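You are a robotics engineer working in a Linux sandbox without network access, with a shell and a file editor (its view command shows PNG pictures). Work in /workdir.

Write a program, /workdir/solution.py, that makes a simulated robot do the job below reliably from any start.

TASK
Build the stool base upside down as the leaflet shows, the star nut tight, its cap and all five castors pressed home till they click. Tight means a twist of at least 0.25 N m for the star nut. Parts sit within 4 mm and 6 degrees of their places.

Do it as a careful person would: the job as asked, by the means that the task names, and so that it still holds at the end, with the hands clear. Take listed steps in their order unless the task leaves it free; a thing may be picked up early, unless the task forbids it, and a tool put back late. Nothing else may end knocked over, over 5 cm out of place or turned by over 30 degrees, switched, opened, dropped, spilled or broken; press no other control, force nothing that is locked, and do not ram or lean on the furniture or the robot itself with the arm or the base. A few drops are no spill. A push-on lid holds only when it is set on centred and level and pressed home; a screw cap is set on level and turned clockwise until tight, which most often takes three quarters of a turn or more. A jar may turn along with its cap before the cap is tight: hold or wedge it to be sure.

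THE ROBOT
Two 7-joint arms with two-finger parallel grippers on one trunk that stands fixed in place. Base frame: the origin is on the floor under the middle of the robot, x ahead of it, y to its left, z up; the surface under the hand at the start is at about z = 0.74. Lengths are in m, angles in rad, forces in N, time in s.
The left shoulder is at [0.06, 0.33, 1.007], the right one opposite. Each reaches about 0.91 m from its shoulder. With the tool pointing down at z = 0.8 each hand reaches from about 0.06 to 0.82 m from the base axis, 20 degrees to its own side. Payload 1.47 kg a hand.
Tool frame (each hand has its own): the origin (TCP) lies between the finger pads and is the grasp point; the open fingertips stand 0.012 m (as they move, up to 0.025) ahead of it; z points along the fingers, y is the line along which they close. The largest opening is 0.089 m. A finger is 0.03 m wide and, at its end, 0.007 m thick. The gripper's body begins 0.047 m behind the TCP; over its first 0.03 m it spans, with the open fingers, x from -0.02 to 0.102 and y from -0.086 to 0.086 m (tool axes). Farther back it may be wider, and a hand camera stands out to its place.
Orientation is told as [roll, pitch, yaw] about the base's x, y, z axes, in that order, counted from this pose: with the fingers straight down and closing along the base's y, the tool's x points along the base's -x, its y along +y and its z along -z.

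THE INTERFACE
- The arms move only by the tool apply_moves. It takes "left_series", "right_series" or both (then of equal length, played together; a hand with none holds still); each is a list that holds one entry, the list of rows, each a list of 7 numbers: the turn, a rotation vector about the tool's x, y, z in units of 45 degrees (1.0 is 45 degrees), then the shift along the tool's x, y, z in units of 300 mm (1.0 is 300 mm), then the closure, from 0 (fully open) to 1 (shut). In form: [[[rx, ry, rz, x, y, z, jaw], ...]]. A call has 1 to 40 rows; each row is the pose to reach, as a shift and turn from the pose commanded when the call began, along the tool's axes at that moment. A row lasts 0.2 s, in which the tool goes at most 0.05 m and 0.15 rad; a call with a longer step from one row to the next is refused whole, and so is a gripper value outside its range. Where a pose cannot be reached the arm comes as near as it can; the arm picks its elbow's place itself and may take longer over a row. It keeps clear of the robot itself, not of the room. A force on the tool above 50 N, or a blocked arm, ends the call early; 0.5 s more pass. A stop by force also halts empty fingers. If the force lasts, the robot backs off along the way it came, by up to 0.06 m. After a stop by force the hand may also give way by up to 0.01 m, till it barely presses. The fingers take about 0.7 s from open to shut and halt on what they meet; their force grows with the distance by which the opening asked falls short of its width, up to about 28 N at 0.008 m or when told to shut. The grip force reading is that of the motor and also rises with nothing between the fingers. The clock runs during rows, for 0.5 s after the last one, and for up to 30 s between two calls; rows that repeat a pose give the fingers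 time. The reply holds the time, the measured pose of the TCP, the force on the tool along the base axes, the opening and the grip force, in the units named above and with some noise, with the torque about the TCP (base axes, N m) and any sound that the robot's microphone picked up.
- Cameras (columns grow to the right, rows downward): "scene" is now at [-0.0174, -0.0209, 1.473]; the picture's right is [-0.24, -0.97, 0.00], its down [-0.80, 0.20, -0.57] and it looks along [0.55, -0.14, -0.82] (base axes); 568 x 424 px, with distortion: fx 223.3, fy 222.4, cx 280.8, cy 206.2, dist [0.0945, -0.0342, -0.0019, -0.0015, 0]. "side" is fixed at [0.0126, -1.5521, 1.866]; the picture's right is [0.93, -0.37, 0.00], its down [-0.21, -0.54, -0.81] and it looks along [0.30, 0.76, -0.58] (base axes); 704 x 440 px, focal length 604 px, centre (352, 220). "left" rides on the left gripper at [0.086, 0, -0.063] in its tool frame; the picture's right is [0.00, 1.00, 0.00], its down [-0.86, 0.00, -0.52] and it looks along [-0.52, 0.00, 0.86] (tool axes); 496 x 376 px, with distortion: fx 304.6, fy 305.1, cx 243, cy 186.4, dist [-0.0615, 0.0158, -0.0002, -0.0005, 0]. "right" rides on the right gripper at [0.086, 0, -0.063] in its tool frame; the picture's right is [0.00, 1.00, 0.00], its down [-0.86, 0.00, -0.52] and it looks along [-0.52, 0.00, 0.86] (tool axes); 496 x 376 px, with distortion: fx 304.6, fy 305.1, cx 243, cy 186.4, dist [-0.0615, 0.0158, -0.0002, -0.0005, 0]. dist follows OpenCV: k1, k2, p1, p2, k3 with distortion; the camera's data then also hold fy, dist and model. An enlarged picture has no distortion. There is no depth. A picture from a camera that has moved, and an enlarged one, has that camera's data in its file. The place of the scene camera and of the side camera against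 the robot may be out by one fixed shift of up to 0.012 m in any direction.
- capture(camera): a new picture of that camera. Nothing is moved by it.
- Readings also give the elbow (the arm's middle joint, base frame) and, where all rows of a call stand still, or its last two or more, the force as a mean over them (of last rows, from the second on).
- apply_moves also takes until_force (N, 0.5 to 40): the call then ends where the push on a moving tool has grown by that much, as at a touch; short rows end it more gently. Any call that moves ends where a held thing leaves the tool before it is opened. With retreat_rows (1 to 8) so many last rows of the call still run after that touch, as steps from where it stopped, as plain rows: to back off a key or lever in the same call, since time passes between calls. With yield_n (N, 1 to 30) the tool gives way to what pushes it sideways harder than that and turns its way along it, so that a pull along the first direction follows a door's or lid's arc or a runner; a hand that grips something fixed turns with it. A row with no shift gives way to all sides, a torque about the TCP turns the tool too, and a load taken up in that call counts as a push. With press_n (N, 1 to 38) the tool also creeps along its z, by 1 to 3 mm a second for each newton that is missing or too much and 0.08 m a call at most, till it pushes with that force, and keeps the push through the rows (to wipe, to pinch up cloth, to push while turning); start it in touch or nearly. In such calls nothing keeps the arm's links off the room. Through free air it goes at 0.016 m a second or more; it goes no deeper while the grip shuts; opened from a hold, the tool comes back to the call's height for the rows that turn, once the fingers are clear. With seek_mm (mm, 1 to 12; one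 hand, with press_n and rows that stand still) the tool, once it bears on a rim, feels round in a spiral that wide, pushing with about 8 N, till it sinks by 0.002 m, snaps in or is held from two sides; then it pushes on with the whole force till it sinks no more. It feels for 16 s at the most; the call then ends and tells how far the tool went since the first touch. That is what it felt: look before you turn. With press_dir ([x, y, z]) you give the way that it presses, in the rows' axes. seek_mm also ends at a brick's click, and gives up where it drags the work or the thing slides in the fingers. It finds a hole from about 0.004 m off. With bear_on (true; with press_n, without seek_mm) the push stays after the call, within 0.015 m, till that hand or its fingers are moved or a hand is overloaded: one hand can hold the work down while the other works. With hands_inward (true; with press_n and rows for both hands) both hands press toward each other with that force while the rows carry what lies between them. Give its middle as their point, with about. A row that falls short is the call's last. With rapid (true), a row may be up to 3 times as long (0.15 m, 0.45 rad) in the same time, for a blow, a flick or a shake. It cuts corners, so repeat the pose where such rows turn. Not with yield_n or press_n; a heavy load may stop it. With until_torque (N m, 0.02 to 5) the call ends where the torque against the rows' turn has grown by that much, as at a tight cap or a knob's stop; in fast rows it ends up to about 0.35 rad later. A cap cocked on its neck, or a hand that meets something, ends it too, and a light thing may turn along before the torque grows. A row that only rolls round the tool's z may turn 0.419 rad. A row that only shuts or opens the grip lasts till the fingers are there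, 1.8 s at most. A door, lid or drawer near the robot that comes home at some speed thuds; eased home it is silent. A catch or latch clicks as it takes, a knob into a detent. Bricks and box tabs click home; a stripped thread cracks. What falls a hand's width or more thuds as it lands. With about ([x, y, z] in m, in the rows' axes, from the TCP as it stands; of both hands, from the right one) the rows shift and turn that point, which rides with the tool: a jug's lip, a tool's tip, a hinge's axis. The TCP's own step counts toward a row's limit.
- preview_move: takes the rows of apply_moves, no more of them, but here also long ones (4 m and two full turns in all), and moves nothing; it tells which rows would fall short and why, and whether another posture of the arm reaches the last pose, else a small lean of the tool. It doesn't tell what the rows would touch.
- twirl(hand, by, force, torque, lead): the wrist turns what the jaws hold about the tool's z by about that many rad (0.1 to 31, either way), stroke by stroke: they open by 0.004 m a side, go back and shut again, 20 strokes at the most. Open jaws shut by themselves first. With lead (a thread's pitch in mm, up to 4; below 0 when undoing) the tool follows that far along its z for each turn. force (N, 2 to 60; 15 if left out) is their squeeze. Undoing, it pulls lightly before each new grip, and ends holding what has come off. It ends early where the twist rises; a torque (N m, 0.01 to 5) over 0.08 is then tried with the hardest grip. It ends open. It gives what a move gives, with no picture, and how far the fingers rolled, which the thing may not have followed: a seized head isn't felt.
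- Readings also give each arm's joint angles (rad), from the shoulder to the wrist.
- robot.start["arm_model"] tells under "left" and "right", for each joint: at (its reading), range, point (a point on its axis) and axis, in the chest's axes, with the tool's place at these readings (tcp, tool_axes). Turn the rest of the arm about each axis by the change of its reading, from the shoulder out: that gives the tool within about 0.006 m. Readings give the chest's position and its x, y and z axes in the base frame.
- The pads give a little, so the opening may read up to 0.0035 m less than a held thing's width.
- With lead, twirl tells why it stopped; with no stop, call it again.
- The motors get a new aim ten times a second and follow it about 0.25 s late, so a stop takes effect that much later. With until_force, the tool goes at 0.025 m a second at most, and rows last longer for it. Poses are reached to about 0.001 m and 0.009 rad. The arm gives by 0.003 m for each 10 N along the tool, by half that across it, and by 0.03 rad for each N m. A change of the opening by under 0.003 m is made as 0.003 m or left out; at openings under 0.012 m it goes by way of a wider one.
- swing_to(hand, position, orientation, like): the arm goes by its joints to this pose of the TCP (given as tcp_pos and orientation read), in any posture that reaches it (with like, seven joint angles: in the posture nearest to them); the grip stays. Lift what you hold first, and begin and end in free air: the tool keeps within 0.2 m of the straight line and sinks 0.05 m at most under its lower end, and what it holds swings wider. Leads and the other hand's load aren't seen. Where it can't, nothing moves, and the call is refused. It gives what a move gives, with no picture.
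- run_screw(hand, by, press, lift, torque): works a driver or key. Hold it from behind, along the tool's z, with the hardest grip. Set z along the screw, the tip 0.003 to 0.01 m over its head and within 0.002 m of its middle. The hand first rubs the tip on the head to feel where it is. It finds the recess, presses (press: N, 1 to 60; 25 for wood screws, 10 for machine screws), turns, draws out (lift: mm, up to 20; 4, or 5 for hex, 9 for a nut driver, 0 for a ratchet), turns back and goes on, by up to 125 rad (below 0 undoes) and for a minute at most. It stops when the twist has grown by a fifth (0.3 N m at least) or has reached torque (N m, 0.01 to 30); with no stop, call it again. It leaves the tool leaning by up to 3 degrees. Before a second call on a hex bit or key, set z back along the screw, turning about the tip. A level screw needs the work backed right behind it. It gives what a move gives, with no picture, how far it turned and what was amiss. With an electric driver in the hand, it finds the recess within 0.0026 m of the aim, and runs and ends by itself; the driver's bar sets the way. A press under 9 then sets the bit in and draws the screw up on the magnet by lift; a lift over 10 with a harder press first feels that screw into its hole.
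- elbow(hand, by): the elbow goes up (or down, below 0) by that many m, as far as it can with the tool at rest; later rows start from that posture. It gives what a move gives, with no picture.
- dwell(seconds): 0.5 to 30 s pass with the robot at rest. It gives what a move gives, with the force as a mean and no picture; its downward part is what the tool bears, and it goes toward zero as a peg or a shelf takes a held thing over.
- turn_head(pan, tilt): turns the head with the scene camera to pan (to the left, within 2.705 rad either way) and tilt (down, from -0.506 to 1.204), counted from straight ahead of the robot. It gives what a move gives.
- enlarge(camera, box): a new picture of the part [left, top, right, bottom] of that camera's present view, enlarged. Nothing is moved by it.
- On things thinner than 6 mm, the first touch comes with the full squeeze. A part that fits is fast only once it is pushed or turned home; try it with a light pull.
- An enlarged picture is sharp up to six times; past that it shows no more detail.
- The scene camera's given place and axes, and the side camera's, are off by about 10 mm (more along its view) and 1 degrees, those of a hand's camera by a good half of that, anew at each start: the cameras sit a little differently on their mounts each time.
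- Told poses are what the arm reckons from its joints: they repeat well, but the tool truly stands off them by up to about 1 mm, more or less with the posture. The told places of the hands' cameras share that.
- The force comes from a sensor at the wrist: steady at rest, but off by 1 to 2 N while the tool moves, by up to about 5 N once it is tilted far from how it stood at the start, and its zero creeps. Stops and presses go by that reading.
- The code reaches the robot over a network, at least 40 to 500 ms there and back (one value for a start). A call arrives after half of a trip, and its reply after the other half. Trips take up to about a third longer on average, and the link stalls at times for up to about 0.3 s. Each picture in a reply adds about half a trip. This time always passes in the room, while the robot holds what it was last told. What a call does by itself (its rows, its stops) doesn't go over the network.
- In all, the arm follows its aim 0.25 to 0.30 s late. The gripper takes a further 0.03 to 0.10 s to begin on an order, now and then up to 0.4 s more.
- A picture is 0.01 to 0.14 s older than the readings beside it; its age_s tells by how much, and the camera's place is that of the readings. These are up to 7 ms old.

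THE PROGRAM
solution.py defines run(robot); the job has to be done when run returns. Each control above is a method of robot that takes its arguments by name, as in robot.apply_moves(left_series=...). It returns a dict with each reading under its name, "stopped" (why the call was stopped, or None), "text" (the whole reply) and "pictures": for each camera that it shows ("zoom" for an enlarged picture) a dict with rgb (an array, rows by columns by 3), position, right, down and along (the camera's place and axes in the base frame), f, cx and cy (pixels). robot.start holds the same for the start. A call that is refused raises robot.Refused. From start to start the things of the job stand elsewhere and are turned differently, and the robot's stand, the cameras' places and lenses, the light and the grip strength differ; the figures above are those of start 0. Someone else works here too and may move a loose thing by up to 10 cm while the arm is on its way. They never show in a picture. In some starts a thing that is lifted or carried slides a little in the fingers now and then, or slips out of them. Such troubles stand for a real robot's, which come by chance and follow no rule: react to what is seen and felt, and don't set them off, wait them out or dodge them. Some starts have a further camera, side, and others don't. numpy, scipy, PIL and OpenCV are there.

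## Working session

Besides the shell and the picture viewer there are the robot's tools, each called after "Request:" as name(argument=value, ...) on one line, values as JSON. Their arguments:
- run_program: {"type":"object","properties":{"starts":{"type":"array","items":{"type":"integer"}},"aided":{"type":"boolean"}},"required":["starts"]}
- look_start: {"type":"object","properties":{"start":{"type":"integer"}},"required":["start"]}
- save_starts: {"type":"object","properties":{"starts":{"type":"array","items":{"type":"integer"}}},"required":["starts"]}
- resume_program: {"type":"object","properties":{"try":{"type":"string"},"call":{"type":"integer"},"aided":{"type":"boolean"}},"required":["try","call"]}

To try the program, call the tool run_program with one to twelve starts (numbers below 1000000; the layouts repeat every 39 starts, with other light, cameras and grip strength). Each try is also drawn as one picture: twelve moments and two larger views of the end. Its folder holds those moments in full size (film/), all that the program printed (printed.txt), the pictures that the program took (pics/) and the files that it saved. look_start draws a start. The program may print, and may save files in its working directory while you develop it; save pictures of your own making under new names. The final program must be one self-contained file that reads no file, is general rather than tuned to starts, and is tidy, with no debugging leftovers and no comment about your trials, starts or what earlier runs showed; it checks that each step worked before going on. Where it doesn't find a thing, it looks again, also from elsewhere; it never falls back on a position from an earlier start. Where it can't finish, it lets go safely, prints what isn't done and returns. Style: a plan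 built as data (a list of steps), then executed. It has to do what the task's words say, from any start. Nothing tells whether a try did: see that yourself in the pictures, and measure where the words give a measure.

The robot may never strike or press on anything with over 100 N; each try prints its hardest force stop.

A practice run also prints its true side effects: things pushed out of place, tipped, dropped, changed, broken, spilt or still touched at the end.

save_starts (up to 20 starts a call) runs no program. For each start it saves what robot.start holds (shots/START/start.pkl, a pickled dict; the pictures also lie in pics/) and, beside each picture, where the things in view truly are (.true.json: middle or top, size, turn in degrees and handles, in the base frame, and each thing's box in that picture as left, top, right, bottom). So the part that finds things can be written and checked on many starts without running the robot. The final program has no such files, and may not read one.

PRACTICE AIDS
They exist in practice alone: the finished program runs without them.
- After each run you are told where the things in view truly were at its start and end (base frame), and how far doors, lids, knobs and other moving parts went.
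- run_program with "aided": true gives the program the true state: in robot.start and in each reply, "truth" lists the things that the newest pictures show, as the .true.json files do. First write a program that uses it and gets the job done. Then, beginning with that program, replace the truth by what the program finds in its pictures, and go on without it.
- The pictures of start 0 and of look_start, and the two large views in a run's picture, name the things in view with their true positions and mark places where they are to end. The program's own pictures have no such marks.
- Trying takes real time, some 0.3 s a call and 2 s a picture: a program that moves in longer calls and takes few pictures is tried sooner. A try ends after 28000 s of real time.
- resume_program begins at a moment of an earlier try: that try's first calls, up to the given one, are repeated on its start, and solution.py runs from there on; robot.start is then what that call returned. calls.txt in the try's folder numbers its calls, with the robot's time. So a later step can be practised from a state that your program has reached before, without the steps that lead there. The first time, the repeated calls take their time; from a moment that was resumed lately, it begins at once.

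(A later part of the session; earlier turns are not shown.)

```bash
cd /workdir/dev; cat src/10_head.py src/15_debug.py src/20_shapes.py src/50_plan.py src/90_run.py; cat build.py
```

```text
"""Builds the stool base upside down: legs, clamp plate, washer, star nut, cap, castors.

The hand cameras survey the bench and are calibrated on the hub.  Every part is located by fitting the
edges of its model to pictures, on the bench and again in the fingers.  The job is a list of steps
(PLAN); each step is checked before the next one begins.  Lengths are in metres unless marked as mm.
"""
import itertools
from contextlib import suppress
from dataclasses import dataclass, field, replace
from functools import cached_property, lru_cache

import cv2
import numpy as np
from scipy.optimize import least_squares
from scipy.spatial import ConvexHull
from scipy.spatial.transform import Rotation

MM = 0.001
DEG = np.pi / 180
HANDS = ("left", "right")
X, Y, Z = np.eye(3)


class Trouble(Exception):
    """A step did not work as planned."""


class Refusal(Trouble):
    """The robot refused a call, and nothing moved."""


# ---------------------------------------------------------------------------------------------- poses

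def turn(axis, angle=1.0):
    """The pose that turns about an axis through the origin."""
    pose = np.eye(4)
    pose[:3, :3] = cv2.Rodrigues(np.asarray(axis, float) * angle)[0]
    return pose


def shift(x=0.0, y=0.0, z=0.0):
    pose = np.eye(4)
    pose[:3, 3] = x, y, z
    return pose


def frame(origin, x, y, z):
    pose = np.eye(4)
    pose[:3] = np.column_stack([x, y, z, origin])
    return pose


def inv(pose):
    return np.linalg.inv(pose)


def carry(pose, points):
    """The points as moved by a pose."""
    return np.asarray(points) @ pose[:3, :3].T + pose[:3, 3]


def length(vectors):
    return np.linalg.norm(vectors, axis=-1)


def unit(vectors):
    return vectors / (length(vectors)[..., None] + 1e-12)


def rotvec(pose):
    return Rotation.from_matrix(pose[..., :3, :3]).as_rotvec()


def heading(vector):
    return np.arctan2(vector[1], vector[0])


def wrap(angle, period=2 * np.pi):
    return (angle + period / 2) % period - period / 2


def tilt_of(pose):
    """The angle between a pose's z and straight up."""
    return np.arccos(np.clip(pose[2, 2], -1, 1))


def lifted(pose, height):
    return shift(z=height) @ pose


def way_out(tools):
    """The direction in which fingers leave what lies between them: as near to straight up as their pads allow."""
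    return unit(Z - tools[..., :3, 1] * tools[..., 2:3, 1])


def backed(tool, distance):
    return shift(*distance * way_out(tool)) @ tool


def apart(a, b):
    return length(a[:3, 3] - b[:3, 3])


def swing(source, target):
    """The shortest turn that takes one direction to another."""
    axis = np.cross(source, target)
    if length(axis) < 1e-9:
        axis = np.cross(source, [0.36, 0.48, 0.8])
    return turn(unit(axis), np.arccos(np.clip(np.dot(source, target), -1, 1)))


def turned_at(pose, rotation, point):
    """The pose after a turn about a point, both given in the base frame."""
    return shift(*point) @ rotation @ shift(*-np.asarray(point)) @ pose


def nudged(pose, step):
    """The pose after a small shift and turn along its own axes."""
    return pose @ shift(*step[:3]) @ turn(step[3:])


def difference(a, b):
    """The shift and turn, along the axes of pose a, that lead to pose b."""
    step = inv(a) @ b
    return np.concatenate([step[:3, 3], rotvec(step)])


import pickle, os, time
DBG = {"n": 0, "log": None, "t0": time.time(), "save": False}


def debug(*words):
    with np.printoptions(precision=4, suppress=True, linewidth=200):
        text = " ".join(f"{w:.4g}" if isinstance(w, (float, np.floating)) else str(w) for w in words)
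    if DBG["log"]:
        DBG["log"].write(text + "\n"); DBG["log"].flush()
    elif not DBG.get("quiet"):
        print(text)


def debug_call(arm, control, arguments, reply):
    DBG["n"] += 1
    h = arm.name
    extra = [l for l in reply["text"].split("\n") if not l.startswith(("t:", "stopped", "left_", "right_", "chest", "head", "left joints", "right joints"))]
    opts = {k: v for k, v in arguments.items() if not k.endswith("series") and k not in ("position", "orientation", "like", "hand")}
    debug(f"    #{DBG['n']} t={reply['t']} {h[0]} {control[:5]}", opts or "", reply[h + "_tcp_pos"], "F", reply[h + "_wrist_force"], "M", reply[h + "_wrist_torque"],
          "gap", reply[h + "_finger_gap"], reply[h + "_grip_force"], reply["stopped"] or "", extra or "")


def debug_look(arm, view, reply):
    DBG["n"] += 1
    view.number = DBG["n"]
    debug(f"    #{DBG['n']} look {arm.name[0]}", (difference(arm.pose, view.tool) * 1000).round(1))
    DBG["truth"] = reply.get("truth")
    if reply.get("heard"): debug("heard", reply["heard"])
    if DBG["save"]:
        p = dict(reply["pictures"]["zoom"]); p["rgb"] = cv2.imencode(".png", p["rgb"])[1]
        pickle.dump(dict(picture=p, hand=arm.name, gap=arm.gap, error=arm.lens.error, offset=np.mean(arm.lens.offsets, 0), hue=arm.lens.bench_hue, truth=reply.get("truth")), open(f"v{DBG['n']:04d}.pkl", "wb"))


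def debug_fit(tag, views, bodies, others=()):
    if DBG["save"]:
        names = {k.shape: n for n, k in KINDS.items()}
        for view in views:
            pickle.dump(dict(view=view.number, bodies=[(names[s], p) for s, p in bodies], others=[(names[s], p) for s, p in others]), open(f"f{view.number:04d}_{tag}.pkl", "wb"))


def debug_state(job, tag):
    if not DBG["save"] or not job.calibrated:
        return
    b = job.bench
    st = dict(n=DBG["n"], level=b.level, top=np.packbits(b.top), site=job.site, surveys=job.surveys,
              things=[dict(t.__dict__, kind=t.kind.name) for t in b.things],
              arms=[dict(error=a.lens.error, offset=np.mean(a.lens.offsets, 0), hue=a.lens.bench_hue, pose=a.pose, jaw=a.jaw, hold=a.hold, load=b.things.index(a.load) if a.load else None) for a in job.arms],
              start={k: v for k, v in job.arms[0].robot.start.items() if k in ("arm_model", "chest position", "chest axes")},
              readings={k: v for k, v in job.arms[0].readings.items() if k not in ("pictures", "truth", "arm_model")},
              optics={h: dict(job.arms[0].robot.start["pictures"][h], rgb=job.arms[0].robot.start["pictures"][h]["rgb"].shape) for h in HANDS})
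    pickle.dump(st, open(f"s{DBG['n']:04d}_{tag}.pkl", "wb"))
    debug("STATE", DBG["n"], tag, "real", round(time.time() - DBG["t0"]))


def debug_restore(robot, blob):
    import base64, zlib
    st = pickle.loads(zlib.decompress(base64.b64decode(blob))) if isinstance(blob, str) else blob
    class Again:
        Refused = getattr(robot, "Refused", Exception)
        start = {**st["readings"], **st["start"], "pictures": {h: dict(p, rgb=np.zeros(p["rgb"], np.uint8)) for h, p in st["optics"].items()}}
        def __getattr__(self, name):
            return getattr(robot, name)
    job = Job(Again())
    b = job.bench
    b.level, job.site = st["level"], st["site"]
    b.top = np.unpackbits(st["top"])[:b.top.size].reshape(b.top.shape) > 0
    b.things = [Thing(None, None) for t in st["things"]]
    for t, z in zip(b.things, st["things"]):
        t.__dict__.update(z, kind=KINDS[z["kind"]])
    job.calibrated, job.surveys = True, st.get("surveys", 1)
    for a, z in zip(job.arms, st["arms"]):
        a.lens.error, a.lens.bench_hue, a.pose, a.jaw, a.hold = z["error"], z["hue"], z["pose"], z["jaw"], z["hold"]
        a.lens.offsets = [z.get("offset", np.zeros(6))] * 20
        a.load = None if z["load"] is None else b.things[z["load"]]
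    DBG["n"] = st["n"]
    return job


def debug_start(robot):
    DBG.update(log=open("log.txt", "w"), save=True)
    return debug_restore(robot, STATE) if "STATE" in globals() else Job(robot)


# --------------------------------------------------------------------------------------------- shapes

class Shape:
    """A body given in mm: convex solids, sharp edges (polylines) and round barrels (start, end, radius)."""

    def __init__(self, solids, lines=(), barrels=(), spacing=2.0):
        self.solids = [np.asarray(solid, float) * MM for solid in solids]
        planes = [np.unique(ConvexHull(solid).equations.round(6), axis=0) for solid in self.solids]
        self.planes = np.vstack(planes)
        self.first_plane = np.cumsum([0] + [len(p) for p in planes[:-1]])
        self.corners = np.vstack(self.solids)
        self.middle = (self.corners.min(0) + self.corners.max(0)) / 2
        self.radius = length(self.corners - self.middle).max()
        edges = [self.sample(line, spacing) for line in lines] + [np.zeros((0, 6))]
        rounds = [np.insert(self.sample([a, b], spacing), 6, r * MM, 1) for a, b, r in barrels]
        self.edges, self.barrels = np.vstack(edges), np.vstack(rounds + [np.zeros((0, 7))])

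    @staticmethod
    def sample(line, spacing):
        """Points along a polyline, each with the line's direction."""
        line = np.asarray(line, float)
        rows = []
        for a, b in zip(line[:-1], line[1:]):
            count = max(1, int(length(b - a) / spacing - 0.5))
            rows += [np.concatenate([(a + (b - a) * k / (count + 1)) * MM, unit(b - a)]) for k in range(1, count + 1)]
        return np.array(rows)

    def outline(self, eye):
        """Edge points and directions, with the sides of the barrels as they are seen from the eye."""
        centres, axes, radii = self.barrels[:, :3], self.barrels[:, 3:6], self.barrels[:, 6:]
        toward = np.cross(axes, np.cross(eye - centres, axes))
        lean = np.minimum(radii / (length(toward)[:, None] + 1e-9), 1)
        near = centres + radii * lean * unit(toward)
        side = radii * np.sqrt(1 - lean ** 2) * unit(np.cross(axes, toward))
        return np.vstack([self.edges[:, :3], near + side, near - side]), np.vstack([self.edges[:, 3:], axes, axes])

    def entry(self, origins, directions, shrink=0.0):
        """How far each ray goes before it enters the body (infinite where it misses)."""
        depth = origins @ self.planes[:, :3].T + self.planes[:, 3] + shrink
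        rate = directions @ self.planes[:, :3].T + 1e-9
        meet = -depth / rate
        enter = np.maximum.reduceat(np.where(rate < 0, meet, -np.inf), self.first_plane, 1)
        leave = np.minimum.reduceat(np.where(rate > 0, meet, np.inf), self.first_plane, 1)
        return np.where((enter < leave) & (leave > 0), enter, np.inf).min(1)

    def skin(self, spacing):
        """Points spread over the surface."""
        points = []
        for solid in self.solids:
            for a, b, c in solid[ConvexHull(solid).simplices]:
                n = int(max(length(b - a), length(c - a), length(c - b)) / spacing) + 1
                points += [a + (b - a) * i / n + (c - a) * j / n for i in range(n + 1) for j in range(n + 1 - i)]
        points = np.array(points)
        points = points[np.argsort(-length(points - self.middle))]
        return points[np.unique(np.round(points / spacing), axis=0, return_index=True)[1]]


def grounded(shape, pose, level):
    """The pose, raised or lowered till the shape stands on a level."""
    return lifted(pose, level - carry(pose, shape.corners)[:, 2].min())


def box(xs, ys, zs):
    return list(itertools.product(xs, ys, zs))


def at_height(points, z):
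    return [(x, y, z) for x, y in points]


def prism(points, low, high):
    return at_height(points, low) + at_height(points, high)


def circle(radius, z, x=0.0, start=0, stop=360):
    angles = np.linspace(start, stop, max(5, int(radius ** 0.6 * (stop - start) / 60))) * DEG
    radius /= np.cos((angles[1] - angles[0]) / 2)
    return [(x + radius * np.cos(a), radius * np.sin(a), z) for a in angles]


def drum(radius, low, high, x=0.0):
    angles = np.arange(0, 360, 18) * DEG
    return prism([(x + radius * np.cos(a), radius * np.sin(a)) for a in angles], low, high)


def mirrored(points):
    """Half an outline (y > 0), continued by its mirror image."""
    return list(points) + [(p[0], -p[1], *p[2:]) for p in points[::-1]]


def both_sides(lines):
    return list(lines) + [np.multiply(line, [1, -1, 1]) for line in lines]


def fivefold(lines):
    return [carry(turn(Z, 72 * DEG * k), line) for k in range(5) for line in lines]


def hub_shape():
    """Stands on its origin; a slot opens along x."""
    tip = (61 * np.cos(36 * DEG), 61 * np.sin(36 * DEG))
    root = (30.6, 30.6 * np.tan(36 * DEG))
    slot = [(56, 7.5), (41.5, 7.5), (41.5, 14.45), (30.6, 14.45)]
    rim = [(56, 7.5), (56, 20), tip]
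    solids = fivefold(both_sides([prism([(30.6, 14.45), (56, 14.45), (56, 20), tip, root], 0, 38),
                                  box((41.5, 56), (7.5, 14.45), (0, 38))]) + [box((30, 56), (-15, 15), (0, 6))])
    solids += [np.vstack(fivefold([prism([root], 0, 38)])), drum(4.8, 38, 76)]
    lines = fivefold([at_height(mirrored(slot), 38)] + both_sides([at_height(rim, 38), prism(rim[:1], 6, 38)]))
    return Shape(solids, lines + [circle(4.7, 76)], [((0, 0, 54), (0, 0, 75), 4.9)], spacing=2.5)


def leg_shape():
    """Lies on its origin, the tenon toward -x and the socket toward +x."""
    tenon = [(-63.4, 7.05), (-79, 7.05), (-79, 14), (-89, 14)]
    flank = [(-63.4, 16, 37), (64, 12, 24.7)]
    belly = [(-63.4, 16, 4), (-63.4, 13, 0), (64, 12, 4), (64, 9, 0)]
    solids = [box((-89, -79), (-14, 14), (7, 38)), box((-79, -63), (-7, 7), (7, 38)),
              mirrored(flank + belly), drum(13.9, 0, 30, 75)]
    lines = [at_height(mirrored(tenon), 38), at_height(mirrored(tenon), 7.4), circle(9, 30, 75), circle(6.35, 30, 75),
             circle(13.9, 30, 75, -125, 125)]
    lines += [[(x, y, 30.88 - 0.0965 * x) for x, y in mirrored([(a, 8.2), (b, 8.2)]) + [(a, 8.2)]]
              for a, b in ((-56.5, -21.7), (-17.3, 18), (22.3, 57.5))]
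    lines += both_sides([[(-63.4, 7, 37)] + flank, prism(tenon[2:3], 7.4, 38), prism(tenon[3:], 7.4, 38),
                         [flank[0], belly[0], belly[2]]])
    return Shape(solids, lines, [((75, 0, 6), (75, 0, 30), 13.9)], spacing=2.5)


def plate_shape():
    lines = [circle(54, 2.8), circle(19.8, 12.8), circle(5.5, 12.8), circle(19.8, 3)]
    return Shape([drum(54, 0, 3), drum(20, 3, 13)], lines, [((0, 0, 3), (0, 0, 13), 19.9)])


def washer_shape():
    return Shape([drum(15, 0, 2)], [circle(15, 1.8), circle(15, 0.2), circle(5.55, 2), circle(5.55, 0)])


def nut_shape():
    """Stands on its collar; a lobe points along x."""
    angles = np.arange(0, 361, 6)
    radii = np.interp(np.abs(wrap(angles, 72)), np.arange(0, 37, 6), [22.15, 22.05, 21.55, 20.35, 19.05, 17.85, 17.4])
    rim = np.column_stack([radii * np.cos(angles * DEG), radii * np.sin(angles * DEG)])
    lobe = prism([*rim[:6], *rim[-6:], (0, 0)], 5.3, 13.3)
    lines = [at_height(rim, 13.3), at_height(rim, 5.3), circle(8, 14), circle(5.3, 14), circle(5.3, 0)]
    return Shape(fivefold([lobe]) + [drum(17, 5.3, 13.3), drum(11, 0, 6), drum(8, 13, 14)], lines)


def cap_shape():
    """Stands on its open end; the other end has a rounded rim."""
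    rim = circle(5.7, 8.7)
    barrels = [((0, 0, 0), (0, 0, 8.7), 9)] + [(a, b, 3.3) for a, b in zip(rim[:-1], rim[1:])]
    return Shape([drum(9, 0, 8.7) + drum(8, 0, 11) + drum(5.7, 0, 12)], [circle(8.9, 0.1), circle(5, 0)], barrels, 1.2)
< truncated lines 362-538 >
... options for roll in (10, -10, 17, -17, 24, -24)]
    return [grasp for grasp in found
            if np.isfinite(terrain.crowding([leg.pose @ grasp.tool], (grasp.width + 5 * MM, grasp.opening))[0])]


def lean_of(tools):
    """The angle between the fingers and straight down."""
    return np.arccos(np.clip(-tools[..., 2, 2], -1, 1))


def fitting_cost(name, grasp):
    """How ill a grasp suits the fitting of a part; infinite where it will not do."""
    lean = lean_of(grasp.tool)
    if name == "leg":
        slot_off_view = np.arccos(unit(carry(inv(grasp.tool @ CAMERA_MOUNT), [-0.085, 0, 0]))[2]) - 26 * DEG
        unfit = lean > 35 * DEG or grasp.tool[0, 0] > 0 or slot_off_view > 15 * DEG
        return np.inf if unfit else 2 * lean + 5 * max(slot_off_view, 0)
    if name == "castor":
        sight = unit(carry(grasp.tool, CAMERA_MOUNT[:3, 3]) - MOUTH[name])
        beside_stem = MOUTH[name] + 6 * MM * unit(sight * [1, 1, 0]) + 8 * MM * Z
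        hidden = np.isfinite(CASTOR.entry(beside_stem[None], sight[None], -1 * MM)[0]) or sight[2] < 0.2
        return np.inf if lean > 62 * DEG or hidden or grasp.width < 0.02 else 1.2 * lean + 3 * abs(grasp.tool[2, 1])
    if name == "cap" and carry(grasp.tool, hand_points(18)[0])[:, 2].min() < 1.5 * MM:
        return np.inf
    return np.inf if lean > {"nut": 1, "cap": 17}.get(name, 32) * DEG else 3 * lean


@dataclass
class Transfer:
    arm: Arm
    thing: Thing
    grasp: Grasp
    goal: int       # index into the goals that were offered
    cost: float


def plan_transfer(arms, thing, goals, terrain, fitting, goal_costs=0.0):
    """The best hand, grasp and goal for taking a thing to one of some poses, or None."""
    if not len(goals):
        return None
    options = [replace(grasp, cost=grasp.cost + (fitting_cost(thing.name, grasp) if fitting else 0))
               for grasp in grasps(thing, terrain)]
    options = [grasp for grasp in options if np.isfinite(grasp.cost)]
    goals = shift(z=WASHER_DROP * (thing.name == "washer")) @ np.asarray(goals)
    best = best_transfer(arms, thing, options, goals, goal_costs, terrain)
    if best is None and thing.name == "leg" and not fitting:
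        return best_transfer(arms, thing, rolled(options, thing, terrain), goals, goal_costs, terrain)
    return best


def best_transfer(arms, thing, options, goals, goal_costs, terrain):
    best = None
    for arm in arms if options else []:
        picks = thing.pose @ np.array([grasp.tool for grasp in options])
        costs = arm.reach(picks, terrain, CRUISE)[1] + [grasp.cost for grasp in options] + 0.6 * lean_of(picks)
        pairs = []
        for k in np.argsort(costs):
            if np.isinf(costs[k]) or len({pair[1] for pair in pairs}) == 40:
                break
            places = goals @ options[k].tool
            usable = np.flatnonzero(lean_of(places) < MOST_LEAN)[:300]
            if len(usable):
                gaps = options[k].width, options[k].width + 8 * MM
                total = costs[k] + (0.6 * lean_of(places) + goal_costs)[usable] + terrain.crowding(places[usable], gaps)
                pairs += [(cost, k, goal) for cost, goal in zip(total, usable) if np.isfinite(cost)]
        pairs.sort()
        for start in range(0, min(len(pairs), 600), 150):
            batch = pairs[start:start + 150]
            if best and batch[0][0] >= best.cost:
                break
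            strains = arm.reach([goals[goal] @ options[k].tool for _, k, goal in batch], terrain, CRUISE)[1]
            for (cost, k, goal), strain in zip(batch, strains):
                if cost + strain < (best.cost if best else np.inf):
                    best = Transfer(arm, thing, options[k], goal, cost + strain)
    return best


def plan_tightening(bench, arms):
    """The hand that is to turn the nut and the side of its camera; the leg that the other holds, and how."""
    hub, terrain = bench.hub.pose, Terrain(bench)
    holds = []
    for leg in bench.all("leg"):
        around = Terrain(bench, leg, extra=[(TURNING_HAND, hub)])
        holds += [(leg, grasp) for grasp in grasps(leg, around) if grasp.tool[0, 3] > 0.025]
    yaws = np.arange(0, 360, 30) * DEG
    choices = []
    for turner, holder in (arms, arms[::-1]) if holds else []:
        joints, strain = turner.reach([tool_at(hub[:3, 3] + 0.085 * Z, yaw) for yaw in yaws], terrain, 0.05)
        postures, costs = holder.reach([leg.pose @ grasp.tool for leg, grasp in holds], terrain, CRUISE)
        turning = turner.chain.links(joints)[strain.argmin()]
        between = length(holder.chain.links(postures)[:, :, None] - turning).min((1, 2))
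        costs += strain.min() + [grasp.cost + lean_of(grasp.tool) for _, grasp in holds] + 30 * np.clip(0.26 - between, 0, 1)
        choices.append((costs.min(), turner, yaws[strain.argmin()], *holds[costs.argmin()]))
        debug("tightening", turner.name, costs.min(), between[costs.argmin()], lean_of(choices[-1][-1].tool) / DEG)
    cost, *choice = min(choices, key=lambda item: item[0], default=(np.inf,))
    if np.isinf(cost):
        raise Trouble("there is no way to hold the base and turn the nut")
    return choice


def star_points():
    """Points along the finished base, in the hub's frame, and the room that each needs round it."""
    radii = np.array([60, 75, 90, 105, 120, 135, 150, 165, 180, 195])
    rooms = np.array([24, 36, 38, 38, 38, 30, 22, 20, 20, 22])
    points = np.vstack([[0, 0, 0], *fivefold([np.outer(radii, X)])])
    return points * MM, np.concatenate([[68], np.tile(rooms, 5)]) * MM


def in_the_way(bench, pose, hub_only=False):
    """The loose parts that lie where a base with its hub in this pose is to be built."""
    points, rooms = star_points()
    count = 1 if hub_only else None

    def hinders(thing):
        if (room_in(~footprint([thing.body]))[cells(carry(pose, points[:count]))] < rooms[:count] - 5 * MM).any():
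            return True
        hemmed_in = not hub_only and thing.name != "leg" and length((thing.middle - pose[:3, 3])[:2]) < 0.22
        return hemmed_in and not grasps(thing, Terrain(Bench(bench.level), extra=finished_base(pose)))

    return [thing for thing in bench.things if thing.free and thing.name != "hub" and hinders(thing)]


def choose_site(bench, arms):
    """Where to build: on the bench, within reach, off the fixtures, with the least to clear away."""
    points, rooms = star_points()
    hub = bench.hub.pose
    x, y, yaw = np.mgrid[0.34:0.70:0.01, -0.24:0.24:0.01, 0:72 * DEG:4 * DEG].reshape(3, -1)
    x, y, yaw = np.append(x, hub[0, 3]), np.append(y, hub[1, 3]), np.append(yaw, heading(hub[:3, 0]))
    spots = (x + 1j * y)[:, None] + np.exp(1j * yaw)[:, None] * (points[:, 0] + 1j * points[:, 1])
    index = cells(np.stack([spots.real, spots.imag], -1))
    cost = np.where(np.arange(len(x)) < len(x) - 1, 1.2, 0.0)
    cost += 100 * np.clip(0.03 - room_in(bench.top)[index].min(1), 0, 1) + 50 * (room_in(bench.top)[index].min(1) < 0.012)
    for arm in arms:
        stretch = np.abs(spots - complex(*arm.chain.points[0, :2]))
        cost += 25 * np.clip(stretch[:, 0] - 0.57, 0, 1) + 10 * np.clip(0.3 - stretch.min(1), 0, 1)
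    for thing in bench.things:
        if thing is bench.hub:
            continue
        spare = (room_in(~footprint([thing.body]))[index] - rooms).min(1)
        if thing.kind.loose:
            under_hub = room_in(~footprint([thing.body]))[index[0][:, 0], index[1][:, 0]] < rooms[0]
            cost += np.where(under_hub | (thing.name != "leg"), 1.0, 0.3) * (spare < 0)
        else:
            wanted = 0.05 if thing.name == "leaflet" else 0.01
            cost += 50 * (spare < -4 * MM) + 1.0 * np.clip(1 - spare / wanted, 0, 2)
    best = cost.argmin()
    debug("site", x[best], y[best], yaw[best] / DEG, cost[best], "stay", cost[-1])
    return shift(x[best], y[best], bench.level) @ turn(Z, yaw[best])


def finished_base(site):
    """The bodies of the hub, its legs and the plate as they will stand."""
    return [(HUB, site), (PLATE, lifted(site, STACK["plate"]))] + [(LEG, site @ slot) for slot in SLOTS]


def out_of_reach(arms):
    """How far each cell lies outside the rings in which the hands work with ease."""
    misses = [np.abs(length(GRID - arm.chain.points[0, :2]) - 0.45) for arm in arms]
    return np.clip(np.min(misses, 0) - 0.08, 0, 1)


def step_into_open(bench, arms, thing):
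    """The free step that gives a thing on the bare bench most room and easiest reach; zero if none gains much."""
    distances, yaws = np.arange(0, 0.101, 0.005), np.arange(0, 360, 7.5) * DEG + heading(thing.pose[:3, 0])
    steps = distances[:, None] * np.column_stack([np.cos(yaws), np.sin(yaws), 0 * yaws])[:, None]
    skin = carry(thing.pose, skin_of(thing.kind.shape))
    index = cells(skin[::len(skin) // 400 + 1] + steps[:, :, None])
    room, on_top = room_in(~footprint(bench.bodies(thing)))[index], room_in(bench.top)[index].min(-1)
    overlap = (room == 0).mean(-1)
    blocked = np.maximum.accumulate(overlap > overlap[:, :1] + 0.015, 1)
    merit = (np.minimum(room, 0.03) - 0.3 * out_of_reach(arms)[index]).mean(-1) - 0.04 * distances
    merit -= 0.05 * np.clip(SAFE_MARGIN - on_top, 0, 1) + np.clip(0.04 - on_top, 0, 1) + blocked
    best = np.unravel_index(merit.argmax(), merit.shape)
    return steps[best] * (merit[best] > merit[0, 0] + 0.002 and skin[:, 2].min() < bench.level + 4 * MM)


def spare_places(bench, arms, thing, site):
    """Roomy poses within easy reach in which a thing may be set aside, and their costs: the best way up first."""
    kind = thing.kind
    taken = footprint(bench.bodies(thing))
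    if site is not None:
        taken |= footprint(finished_base(site), 0.012) | (length(GRID - site[:2, 3]) < 0.15)
    on_top, stretch = room_in(bench.top), out_of_reach(arms)
    room = np.minimum(room_in(~taken), on_top + 0.02) * (on_top > 0.015)
    shoulders = np.array([arm.chain.points[0, :2] for arm in arms])
    merit = np.minimum(room, kind.shape.radius + 0.05) - 0.5 * stretch - 0.05 * length(GRID - thing.middle[:2])
    merit -= 0.2 * np.clip(SAFE_MARGIN - on_top, 0, 1) + (on_top < 0.04)
    spots = []
    for _ in range(14):
        spots.append(np.unravel_index(merit.argmax(), merit.shape))
        merit[length(GRID - GRID[spots[-1]]) < 0.07] = -np.inf
    spins = np.arange(0, 360 if kind.period else 180, kind.period or 20) * DEG
    ways = [[turn(X, sign * tilt * DEG) @ turn(Z, spin) for sign in (1, -1) for spin in spins] if tilt else [UPRIGHT]
            for tilt in kind.tilts if tilt == kind.tilts[0] or (tilt + 20) * DEG < tilt_of(thing.pose)]
    for rests in ways + [[thing.pose]]:
        poses, costs = [], []
        for spot, rest, yaw in itertools.product(spots, rests, np.arange(0, 360, 30) * DEG):
            pose = kind.resting(rest, *GRID[spot], bench.level + SHORT_DROP * (rest is not UPRIGHT), yaw)
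            spare = room[cells(carry(pose, skin_of(kind.shape)))].min()
            if spare > 0.008:
                outward = unit(GRID[spot] - shoulders[length(shoulders - GRID[spot]).argmin()])
                poses.append(pose)
                costs.append(2.5 * max(1 - spare / 0.05, 0) + 12 * stretch[spot] + 0.8 * pose[:2, 2] @ outward
                             + length(GRID[spot] - thing.middle[:2]))
        if poses:
            yield np.array(poses), np.array(costs)


# ----------------------------------------------------------------------------------------------- plan

@dataclass(frozen=True)
class Step:
    title: str
    action: callable        # does the step, or one part of it
    done: callable          # tells whether all of it is done


def all_home(name):
    return lambda job: sum(thing.home for thing in job.bench.fitted(name)) == KINDS[name].count


def fit_one(name):
    return lambda job: job.fit_part(name)


PLAN = [
    Step("find the parts", Job.get_bearings, lambda job: job.calibrated),
    Step("set the hub where the base has room", Job.make_room, lambda job: bool(job.bench.fitted("hub"))),
    Step("drop the five legs into the hub", fit_one("leg"), all_home("leg")),
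    Step("lay the clamp plate over the stud", fit_one("plate"), all_home("plate")),
    Step("lay the washer on the plate", fit_one("washer"), all_home("washer")),
    Step("set the star nut on the stud", fit_one("nut"), lambda job: bool(job.bench.fitted("nut"))),
    Step("screw the star nut tight", Job.tighten, all_home("nut")),
    Step("press the cap home", fit_one("cap"), all_home("cap")),
    Step("press the five castors home", fit_one("castor"), all_home("castor")),
]
SETBACKS = (Trouble, ValueError, IndexError, cv2.error)     # the last three come of pictures that show too little
MOST_TROUBLES = 7       # in a row
MOST_TIME = 4500        # s


def execute(job):
    """Works through the plan, and takes up again a step that failed; returns the steps that are left."""
    troubles, shaken = 0, False
    while troubles <= MOST_TROUBLES and job.readings["t"] < MOST_TIME:
        step = next((step for step in PLAN if not step.done(job)), None)
        if step is None:
            break
        try:
            if shaken:
                job.recover()
                shaken = False
            else:
                debug_state(job, step.title.replace(" ", "_")[:16])
                step.action(job)
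                troubles = 0
        except SETBACKS as trouble:
            print(f"{step.title}: {trouble}")
            debug("TROUBLE", step.title, trouble, "" if isinstance(trouble, Trouble) else __import__("traceback").format_exc())
            troubles, shaken = troubles + 1, True
    return [step for step in PLAN if not step.done(job)]


def withdraw(job):
    """Leaves both hands empty and clear of the work; a load that finds no place is let down where it is."""
    for attempt in range(4):
        try:
            for arm in job.arms:
                if arm.load and attempt > 1:
                    arm.move(lifted(arm.pose, job.bench.level - arm.pose[2, 3]), 0.01, until_force=4)
                    job.release(arm)
            job.free_hands()
            for arm in job.arms:
                job.park(arm)
            return
        except SETBACKS as trouble:
            print(f"withdrawing: {trouble}")


def run(robot):
    job = debug_start(robot)
    try:
        left = execute(job)
        debug_state(job, "end")
        withdraw(job)
        print("not done: " + "; ".join(step.title for step in left) if left else "all steps are done")
    except Exception:
        import traceback; debug(traceback.format_exc()); print(traceback.format_exc()[-500:])
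import glob,sys,zlib,base64
s=''.join(open(f).read() for f in sorted(glob.glob('/workdir/dev/src/*.py')))
for f in sys.argv[1:]:
    if f.endswith('.pkl'): s+='\nSTATE="'+base64.b64encode(zlib.compress(open(f,'rb').read())).decode()+'"\n'
    else: s+='\n\n'+open(f).read()
open('/workdir/solution.py','w').write(s); compile(s,'s','exec')
```

```bash
cd /workdir/dev; sed -n 150,191p src/20_shapes.py; cat src/30_vision.py; sed -n 1,140p src/50_plan.py
```

```text
    barrels = [((0, 0, 0), (0, 0, 8.7), 9)] + [(a, b, 3.3) for a, b in zip(rim[:-1], rim[1:])]
    return Shape([drum(9, 0, 8.7) + drum(8, 0, 11) + drum(5.7, 0, 12)], [circle(8.9, 0.1), circle(5, 0)], barrels, 1.2)


def castor_shape():
    """The origin is the middle of the wheels, which turn about y; the stem points down."""
    def on_axle(points):
        return carry(turn(X, 90 * DEG), points)

    solids = [on_axle(drum(25, -20, 20) + drum(20, -23.6, 23.6)), drum(9.3, -30, -5, 17), drum(5, -53, -30, 17)]
    lines = both_sides([on_axle(circle(19.6, 23.5)), on_axle(circle(24.8, 21.3, 0, 30, 215)),
                        on_axle(circle(24.6, 10, 0, 30, 215))])
    hood = both_sides([on_axle(circle(27.25, 19, 0, 221, 372))])
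    lines += hood + [[hood[0][k], hood[1][k]] for k in (0, -1)] + [circle(8, -31, 17), circle(3.4, -53, 17)]
    barrels = [((17, 0, -32), (17, 0, -51), 5), ((17, 0, -20), (17, 0, -30), 9.4)]
    barrels += [(*ends, 25) for ends in both_sides([[(0, 10, 0), (0, 21, 0)]])]
    return Shape(solids, lines, barrels)


def finger_reach(gap):
    """How far the fingertips stand ahead of the grasp point at an opening."""
    return np.sqrt(0.055 ** 2 - (gap / 2 - 0.009) ** 2) - 0.030


def finger_solids(gap):
    """The two fingers in the tool's frame, in mm."""
    y, z = gap / 2 / MM, finger_reach(gap) / MM
    return both_sides([box((-15, 15), (y, y + 6.5), (z - 41, z)), box((-9, 9), (y + 6, y + 14), (z - 41, z - 7)),
                       box((-14, 14), (y, y + 15), (z - 53, z - 39)) + box((-14, 14), (14, y + 33), (z - 70, z - 64))
                       + box((-8, 8), (14, y + 42), (z - 85, z - 72))])


HAND_SOLIDS = [box((-25, 25), (-49, 49), (-47,)) + box((-38, 38), (-48, 48), (-190,)),
               box((-53, -25), (-18, 18), (-122, -78)), box((72, 106), (-14, 14), (-99, -62)),
               box((75,), (-6, 6), (-95, -82)) + box((35,), (-6, 6), (-125, -110))]
HUB, LEG, PLATE, WASHER = hub_shape(), leg_shape(), plate_shape(), washer_shape()
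NUT, CAP, CASTOR = nut_shape(), cap_shape(), castor_shape()
BLOCK = Shape([box((-105, 105), (-80, 80), (0, 28))])
PEG_BOARD = Shape([box((-95, 95), (-28, 28), (0, 8))])
LEAFLET = Shape([box((-5, 193), (-210, 210), (0,)) + box((160, 193), (-210, 210), (268,))])


# --------------------------------------------------------------------------------------------- vision

CAMERA_MOUNT = frame([0.086, 0, -0.063], Y, [-0.8557, 0, -0.5175], [-0.5175, 0, 0.8557])
RESTING = np.array([30 * MM, 30 * MM, 0.4 * MM, 0.05 * DEG, 0.05 * DEG, 20 * DEG])
LEVEL = np.array([30 * MM, 30 * MM, 20 * MM, 0.6 * DEG, 0.6 * DEG, 20 * DEG])
LOOSE = np.array([30 * MM, 30 * MM, 10 * MM, 20 * DEG, 20 * DEG, 20 * DEG])
SIZE_DOUBT = 0.2 * MM       # how far a model's outline may be off, so that its size tells little of its distance
AIM_DOUBT = 0.6 * MM        # how far the pictures from different postures may be off against each other


@dataclass
class Lens:
    """What is learnt about one camera."""
    offsets: list = field(default_factory=list)                     # from CAMERA_MOUNT to where it is told to sit
    error: np.ndarray = field(default_factory=lambda: np.eye(4))    # from there to where it truly sits
    bench_hue: np.ndarray = None

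    @property
    def mount(self):
        return nudged(CAMERA_MOUNT, np.mean(self.offsets, 0))


def camera_pose(picture):
    pose = frame(picture["position"], picture["right"], picture["down"], picture["along"])
    pose[:3, :3] = Rotation.from_matrix(pose[:3, :3]).as_matrix()
    return pose


class View:
    """One undistorted picture of a hand's camera."""

    def __init__(self, picture, lens, gap):
        self.rgb, self.lens = picture["rgb"], lens
        self.focal, self.centre = picture["f"], np.array([picture["cx"], picture["cy"]])
        self.size = np.array(self.rgb.shape[1::-1])
        self.told = camera_pose(picture)
        self.tool = self.told @ inv(lens.mount)
        self.fingers = (Shape(finger_solids(gap)), self.tool)
        self.slopes = self.gradients(0.9)

    @property
    def pose(self):
        return self.told @ self.lens.error

    def gradients(self, blur):
        smooth = cv2.GaussianBlur(self.rgb.astype(np.float32), (0, 0), blur)
        return [cv2.Sobel(smooth, -1, dx, 1 - dx, scale=1 / 8) for dx in (1, 0)]

    def project(self, points):
        local = carry(inv(self.pose), points)
        return self.centre + self.focal * local[..., :2] / np.maximum(local[..., 2:], 1e-3)

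    def shows(self, pixels, border=0):
        return ((pixels >= border) & (pixels <= self.size - 1 - border)).all(-1)

    def on_plane(self, pixels, height):
        """Where the rays through pixels meet a level plane."""
        rays = np.insert((pixels - self.centre) / self.focal, 2, 1, -1) @ self.pose[:3, :3].T
        return self.pose[:3, 3] + rays * (height - self.pose[2, 3]) / np.minimum(rays[..., 2:], -1e-3)

    def pixel_size(self, point):
        return length(point - self.pose[:3, 3]) / self.focal

    def covered(self, bodies, grow=0):
        """The pixels that these bodies cover."""
        mask = np.zeros(self.rgb.shape[:2], np.uint8)
        for shape, pose in bodies:
            for solid in shape.solids:
                if (carry(inv(self.pose) @ pose, solid)[:, 2] > 0).any():
                    pixels = np.clip(self.project(carry(pose, solid)), -20000, 20000)
                    cv2.fillConvexPoly(mask, cv2.convexHull(pixels.round().astype(np.int32)), 1)
        return grown(mask, grow) > 0

    def hue(self):
        """Red and blue against green, as logarithms, and the brightness."""
        smooth = cv2.GaussianBlur(self.rgb.astype(np.float32), (0, 0), 1.1) + 4
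        return np.log(smooth[..., ::2] / smooth[..., 1:2]), smooth.mean(2)

    @cached_property
    def colours(self):
        """Masks of what the pixels look like, judged against the bench top."""
        hue, light = self.hue()
        red, blue = (hue - self.lens.bench_hue).transpose(2, 0, 1)
        like_bench = (np.abs(red) < 0.07) & (np.abs(blue + 0.02) < 0.095)
        light = light / np.percentile(light[like_bench] if like_bench.mean() > 0.02 else light, 65)
        dark = (light < 0.38) | ((light < 0.6) & (blue > 0.09))
        dark &= (red < 0.3) & (blue > -0.4)
        return {"bench": like_bench & ~dark, "dark": dark, "grey": (blue > 0.075) & (red < 0.1) | dark,
                "red": (red > 0.5) & (blue > -0.25), "yellow": (blue < -0.45 - 0.8 * np.maximum(red - 0.1, 0)) & (red < 0.4),
                "wood": (red > 0.1) & (red < 0.45) & (blue < -0.05) & (blue > -0.55) & ~dark}


def grown(image, cells):
    disc = cv2.getStructuringElement(cv2.MORPH_ELLIPSE, (2 * int(cells) + 1,) * 2)
    return cv2.dilate(image, disc)


def sampled(image, pixels):
    """An image at an array of pixel positions (rows by columns by 2)."""
    return cv2.remap(image, pixels.astype(np.float32), None, cv2.INTER_LINEAR)


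def visible_edges(view, bodies, others=()):
    """The edge points of the bodies that the view shows: base-frame points, pixels and normals in the picture."""
    eye = view.pose[:3, 3]
    parts = [(pose, *shape.outline(carry(inv(pose), eye))) for shape, pose in bodies]
    points = np.vstack([carry(pose, p) for pose, p, _ in parts])
    directions = np.vstack([d @ pose[:3, :3].T for pose, _, d in parts])
    pixels = view.project(points)
    along = view.project(points + 1e-4 * directions) - pixels
    keep = view.shows(pixels, 3) & (length(along) > 0.25e-4 / view.pixel_size(points))
    blockers = [(body, 0.45 * MM) for body in bodies] + [(body, -1 * MM) for body in [view.fingers, *others]]
    for (shape, pose), shrink in blockers:
        rays = unit(eye - points)
        near = keep & (length(np.cross(carry(pose, shape.middle) - points, rays)) < shape.radius + 2 * MM)
        free = shape.entry(carry(inv(pose), points[near]), rays[near] @ pose[:3, :3], shrink)
        keep[near] = free > length(eye - points[near])
    return points[keep], pixels[keep], unit(along[keep])[:, ::-1] * [1, -1]


def nearest_edges(view, pixels, normals, reach):
    """For each pixel, the offset along its normal to the likeliest edge in the picture, and that edge's weight."""
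    steps = np.arange(-np.ceil(reach) - 1, np.ceil(reach) + 2)
    tangents = normals[:, ::-1] * [1, -1]
    line = pixels[:, None] + normals[:, None] * steps[:, None]
    gx, gy = (sum(sampled(g, line + k * tangents[:, None]) for k in (-2, 0, 2)) / 3 for g in view.slopes)
    across, along = (length(gx * v[:, :1, None] + gy * v[:, 1:, None]) for v in (normals, tangents))
    before, middle, after = across[:, :-2], across[:, 1:-1], across[:, 2:]
    clean = np.maximum(middle - 1.5 * along[:, 1:-1] - 0.4, 0)
    weight = clean / (clean + 2) * ((middle >= before) & (middle > after))
    best = np.arange(len(pixels)), (weight * np.exp(-0.5 * (steps[1:-1] / reach) ** 2)).argmax(1)
    fraction = 0.5 * (before - after)[best] / np.minimum((before - 2 * middle + after)[best], -1e-6)
    return steps[1:-1][best[1]] + np.clip(fraction, -0.5, 0.5), weight[best]


def fit(members, pose, views, freedom, others=(), reaches=(4, 3, 2, 1.5, 1, 0.7), axes=np.eye(3)):
    """Moves a pose till the edges of its members (shape, place in that pose) lie on those of the pictures.

    freedom tells how far the pose may be off, as shifts and turns along the given axes; reaches, in mm, tell
    how far edges are sought in each round.  Returns the pose and the share of the edges that then agree.
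    """
    bulk = max(members, key=lambda member: member[0].radius)
    spread = np.concatenate([freedom, [SIZE_DOUBT / bulk[0].radius], np.full(2 * len(views), AIM_DOUBT)])
    moved, agreement = np.zeros(len(spread)), 0.0
    for reach in reaches:
        parts = []
        for k, view in enumerate(views):
            points, pixels, normals = visible_edges(view, [(s, pose @ place) for s, place in members], others)
            if len(points) < 8:
                continue
            size, aim = view.pixel_size(pose[:3, 3]), slice(7 + 2 * k, 9 + 2 * k)
            offsets, strength = nearest_edges(view, pixels + moved[aim] / size, normals, max(1.5, reach * MM / size))
            local = carry(inv(view.pose), points)
            slope = np.column_stack([normals, -(normals * local[:, :2]).sum(1) / local[:, 2]])
            slope = slope * size * view.focal / local[:, 2:] @ view.pose[:3, :3].T
            slopes = np.zeros((len(points), len(spread)))
            slopes[:, :6] = np.hstack([slope @ axes, np.cross(points - pose[:3, 3], slope) @ axes])
            slopes[:, 6] = (slope * (points - carry(pose @ bulk[1], bulk[0].middle))).sum(1)
            slopes[:, aim] = normals * (len(views) > 1)
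            parts.append((slopes, offsets * size, strength, *np.outer([size, min(1, 60 / len(points))], np.ones(len(points)))))
        if not parts:
            return pose, 0.0
        slopes, misses, strength, sizes, shares = (np.concatenate(part) for part in zip(*parts))
        noise, scales = 0.15 * MM + 0.4 * sizes, np.maximum(0.3 * reach * MM, 0.5 * sizes)
        step = np.zeros(len(spread))
        for widen in (4, 2, 1, 1, 1):
            trust = strength * shares / noise ** 2 / (1 + ((misses - slopes @ step) / (widen * scales)) ** 2)
            step = np.linalg.solve(slopes.T * trust @ slopes + np.diag(spread ** -2.0),
                                   slopes.T @ (trust * misses) - moved / spread ** 2)
        moved += step
        moved[6:] = 0, *np.clip(moved[7:], -2.5 * AIM_DOUBT, 2.5 * AIM_DOUBT)
        pose = shift(*axes @ step[:3]) @ turned_at(pose, turn(axes @ step[3:6]), pose[:3, 3])
        agreement = np.mean(np.sqrt(strength) * np.exp(-0.5 * ((misses - slopes @ step) / (1.4 * noise)) ** 2))
    return pose, agreement


def alone(shape):
    return [(shape, np.eye(4))]


def slide(members, guesses, view, radius, others=(), level=True):
    """Slides each guessed pose about, level or square to the view, up to a radius; the best match comes first."""
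    middle = np.mean([guess[:3, 3] for guess in guesses], 0)
    zoom = min(1.0, view.pixel_size(middle) / (0.9 * MM))
    gx, gy = (cv2.resize(g, None, fx=zoom, fy=zoom) / zoom ** 0.5 for g in view.gradients(0.8 / zoom))
    span = int(radius * zoom / view.pixel_size(middle)) + 1
    maps = []
    for angle in np.arange(12) * 15 * DEG:
        across, along = (length(gx * np.cos(a) + gy * np.sin(a)) for a in (angle, angle + np.pi / 2))
        clean = np.maximum(across - 1.5 * along - 0.5, 0).astype(np.float32)
        maps.append(np.pad(cv2.GaussianBlur(clean / (clean + 4), (0, 0), 0.7), span + 1))
    windows = np.lib.stride_tricks.sliding_window_view(np.array(maps), (2 * span + 1,) * 2, (1, 2))
    found = []
    for guess in guesses:
        _, pixels, normals = visible_edges(view, [(shape, guess @ place) for shape, place in members], others)
        if len(pixels) < 8:
            continue
        every = slice(None, None, len(pixels) // 150 + 1)
        columns, rows = ((pixels[every] + 0.5) * zoom + 0.5).round().astype(int).T
        bins = np.round(heading(normals[every].T) / (15 * DEG)).astype(int) % 12
        scores = windows[bins, rows, columns].mean(0)
        offset = (np.array(np.unravel_index(scores.argmax(), scores.shape))[::-1] - span) / zoom
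        centre = carry(guess, members[0][0].middle)
        step = (view.on_plane(view.project(centre) + offset, centre[2]) - centre if level else
                view.pose[:3, :2] @ offset * view.pixel_size(centre))
        found.append(((scores.max() - 0.1) * len(pixels) ** 0.4, shift(*step) @ guess))
    return [pose for _, pose in sorted(found, key=lambda item: -item[0])]


def best_of(fits, members, views, others=()):
    """Of several fits (pose, agreement), the one that explains the most edges."""
    def merit(pose, agreement):
        bodies = [(shape, pose @ place) for shape, place in members]
        return (agreement - 0.3) * sum(len(visible_edges(view, bodies, others)[0]) for view in views) ** 0.6

    return max(fits, key=lambda item: merit(*item))


def buried(shape, pose, others):
    """Whether a good part of a body would lie inside others."""
    points = carry(pose, np.vstack([shape.edges[:, :3], shape.barrels[:, :3]]))
    inside = [other.entry(carry(inv(place), points), Z[None], 2.5 * MM) < 0 for other, place in others
              if apart(place, pose) < shape.radius + 2 * other.radius]
    return bool(inside) and np.any(inside, 0).mean() > 0.04


def locate(members, guesses, views, radius, freedom, others=(), keep=4):
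    """The best fit, and its agreement, from guesses that are slid about in the first view."""
    ranked = slide(members, guesses, views[0], radius, others)
    starts = list(itertools.islice((pose for pose in ranked if not buried(members[0][0], pose, others)), keep))
    fits = [fit(members, pose, views, freedom, others) for pose in starts or ranked[:keep]]
    return best_of(fits, members, views, others) if fits else (guesses[0], 0.0)


# ------------------------------------------------------------------------------------------- planning

SLOTS = [turn(Z, 72 * DEG * k) @ shift(0.120) for k in range(5)]
STACK = {"plate": 38 * MM, "washer": 51 * MM, "nut": 53.5 * MM, "cap": 68.5 * MM}
SOCKET = np.array([75, 0, 30]) * MM
STEM_ROOT = np.array([17, 0, -33]) * MM
# The point with which each part enters the assembly, and how far it then sinks.
MOUTH = {"leg": np.array([-80, 0, 7]) * MM, "castor": np.array([17, 0, -53]) * MM, **dict.fromkeys(STACK, np.zeros(3))}
ENTRY = {"leg": 31 * MM, "castor": 20 * MM, **{name: 76 * MM - height for name, height in STACK.items()}}
PUSH_FITS = ("cap", "castor")
TURNING_HAND = Shape([drum(112, 0, 420)])       # the space that a hand sweeps as it turns the nut
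SAFE_MARGIN = 0.12          # loads are carried and set down this far inside the bench's edge, where they can be
MOST_LEAN = 62 * DEG        # of the fingers, from straight down
SHORT_DROP = 7 * MM         # a thing that is set down tilted may fall this far, as the fingers meet the bench first
WASHER_DROP = 0.01          # the fingertips reach under the washer, so it is let go up to this high over its seat


def spun_like(place, pose, pivot):
    """A place, turned about the upright line through a pivot so that it heads like a pose."""
    return turned_at(place, turn(Z, rotvec(pose @ inv(place))[2]), carry(place, pivot))


def places_for(name, bench):
    """The poses, in the hub's frame, that the next part of a kind may take."""
    fitted = bench.fitted(name)
    if name == "leg":
        return [slot for slot in SLOTS if all(apart(slot, leg.place) > 0.05 for leg in fitted)]
    if name == "castor":
        sockets = [carry(leg.place, SOCKET) for leg in bench.all("leg")]
        return [shift(*socket) @ turn(Z, yaw) @ shift(*-STEM_ROOT) for socket in sockets
                for yaw in np.arange(0, 360, 20) * DEG
                if all(length(carry(castor.place, STEM_ROOT) - socket) > 0.05 for castor in fitted)]
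    return [shift(z=STACK[name]) @ turn(Z, yaw) for yaw in np.arange(0, 360, 20) * DEG]


def home_place(thing):
    """The place of a fitted part once it is all the way down."""
    name, mouth = thing.name, MOUTH[thing.name]
    height = {"leg": 0.0, "castor": SOCKET[2] - STEM_ROOT[2], **STACK}[name] + mouth[2]
    return lifted(thing.place, height - carry(thing.place, mouth)[2])


def pinches(thing):
    """Ways to pinch a thing, in its frame and in mm: middle, closing line, width, points of contact, cost."""
    def patch(u, us, v, vs):
        return np.array([a * u + b * v for a in us for b in vs])

    name, up = thing.name, thing.pose[2, :3]
    if name == "leg":
        found = []
        for x in (-40, -28, -15, 0, 15, 30, 42):
            width, height, cost, along = 29 - 0.063 * x, 31.3 - 0.0965 * x, abs(x + 20) / 50, range(-14, 15, 4)
            found += [([x, 0, height - 5.8 if up[2] > 0 else 7], Y, width, patch(X, along, Z, range(-8, 6, 2)), cost),
                      ([x, 11 * np.sign(up[1]), height / 2], Z, height, patch(X, along, Y, range(-3, 4)), cost)]
        return found
    if name == "castor":
        found = [([0, 0, 0], Y, 47, patch(X, range(-12, 13, 4), Z, range(-12, 13, 4)), 0.2)] * int(abs(up[1]) < 0.7)
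        for angle in np.arange(0, 180, 15) * DEG:
            line = turn(Y, angle)[:3, 0]
            for offset in (0, 8 * np.sign(up[1])):
                found.append(([0, offset, 0], line, 51, patch(Y, np.arange(-21, 22, 3) - offset, X, [0]),
                              0.02 * abs(offset)))
        return found + [([17, 0, -43], line, 10, patch(Z, range(-8, 9, 2), X, [0]), 5.0) for line in (X, Y)]
    width, low, high = {"hub": (10, 50, 75), "plate": (40, 3, 13), "washer": (30, 0, 2), "nut": (42, 6, 14),
                        "cap": (18, 0, 8.7)}[name]
    contact = patch(Z, np.linspace(low - high, high - low, 9) / 2, X, [0])
    if name == "nut":
        return [(turn(Z, a)[:3, 0] * 1.1 + [0, 0, 10], turn(Z, a)[:3, 0], width,
                 patch(Z, range(-4, 5), turn(Z, a)[:3, 1], [-9, 9]), 0.0) for a in np.arange(0, 360, 72) * DEG]
    level = heading(np.cross(up, Z)) if abs(up[2]) < 0.99 else 0.0
    return [([0, 0, (low + high) / 2], turn(Z, level + a)[:3, 0], width, contact, 0.0)
            for a in np.arange(0, 180, 20) * DEG]


@dataclass
class Grasp:
    tool: np.ndarray        # the tool's pose in the thing's frame
    width: float
    opening: float
    cost: float


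def hand_poses(thing, middle, line, width, contact):
    """Tool poses, in a thing's frame, that lay the pads on a pinch; their costs, and which are much alike."""
    up = thing.pose[2, :3]
    down = unit(line * (line @ up) - up)
    if thing.kind.period < 360 and abs(up[2]) > 0.7:
        down = -np.sign(up[2]) * Z
    tools, costs, sorts = [], [], []
    for sign, lean in itertools.product((1, -1), (0, 15, -15, 30, -30, 45, -45, 55, -55)):
        axes = frame(np.multiply(middle, MM), np.cross(sign * line, down), sign * line, down) @ turn(Y, lean * DEG)
        local = contact @ axes[:3, :3]
        for depth, side in itertools.product((0, 1, 2, 3.5, 5, 8, 12, 17), (0, 6, -6, 9, -9, 12, -12) if lean else (0,)):
            held = ((local[:, 2] < depth - 0.5) & (np.abs(local[:, 0] + side) < 14.5)).mean()
            if held > (0.2 if thing.name == "washer" else 0.35) and depth < local[:, 2].max() + 7:
                tools.append(axes @ shift(-side * MM, 0, depth * MM - finger_reach(width * MM)))
                costs.append(2 * (1 - held) + 0.02 * abs(side) + 0.4 / (depth + 1))
                sorts.append((sign, lean, depth, side) if thing.name == "cap" else (sign, lean))
    return np.array(tools), np.array(costs), sorts


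def grasps(thing, terrain):
    """The grasps of a thing that are clear of it and of all else, also on the hand's way to them."""
    found, own = [], Terrain(Bench(0.0))
    for middle, line, width, contact, cost in pinches(thing):
        slope = abs(line @ thing.pose[2, :3])
        if slope > 0.73:
            continue
        tools, costs, sorts = hand_poses(thing, middle, line, width, contact)
        if not len(tools):
            continue
        poses = thing.pose @ tools
        squared = turned_at(thing.pose, swing(way_out(poses[0]), Z), thing.middle)
        own.maps[0] = relief([(thing.kind.shape, squared)], 0.0)
        best, openings = np.full(len(tools), np.inf), np.zeros(len(tools))
        for spare, extra in ((14, 0.0), (7, 0.5)):
            gaps = (width + 5) * MM, (width + spare) * MM
            fingers = np.vstack([points for gap in gaps for points in hand_points(round(gap / MM))])
            crowding = extra + terrain.crowding(poses, gaps)
            if slope > 0.1:
                crowding = np.maximum(crowding, terrain.crowding(shift(*0.025 * way_out(poses[0])) @ poses, gaps))
            crowding[own.headroom(squared @ tools, fingers, (0,))[0] < 0.5 * MM] = np.inf
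            openings[crowding < best] = gaps[1]
            best = np.minimum(best, crowding)
        costs, taken = costs + best + cost + 3 * slope + shunning(poses, terrain.bad_grips, 0.025), set()
        for k in np.argsort(costs):
            if np.isfinite(costs[k]) and sorts[k] not in taken:
                taken.add(sorts[k])
                found.append(Grasp(tools[k], width * MM, openings[k], costs[k]))
    return found


def rolled(options, leg, terrain):
    """Grasps over a leg's edges, for where it lies too far off for the hand to stand square over it."""
    found = [Grasp(turned_at(grasp.tool, turn(X, roll * DEG), carry(grasp.tool, [0, 0, 0.015])),
                   grasp.width + 0.14 * abs(roll) * MM, grasp.width + 26 * MM, grasp.cost + abs(roll) / 8)
             for grasp in options for roll in (10, -10, 17, -17, 24, -24)]
    return [grasp for grasp in found
            if np.isfinite(terrain.crowding([leg.pose @ grasp.tool], (grasp.width + 5 * MM, grasp.opening))[0])]
```

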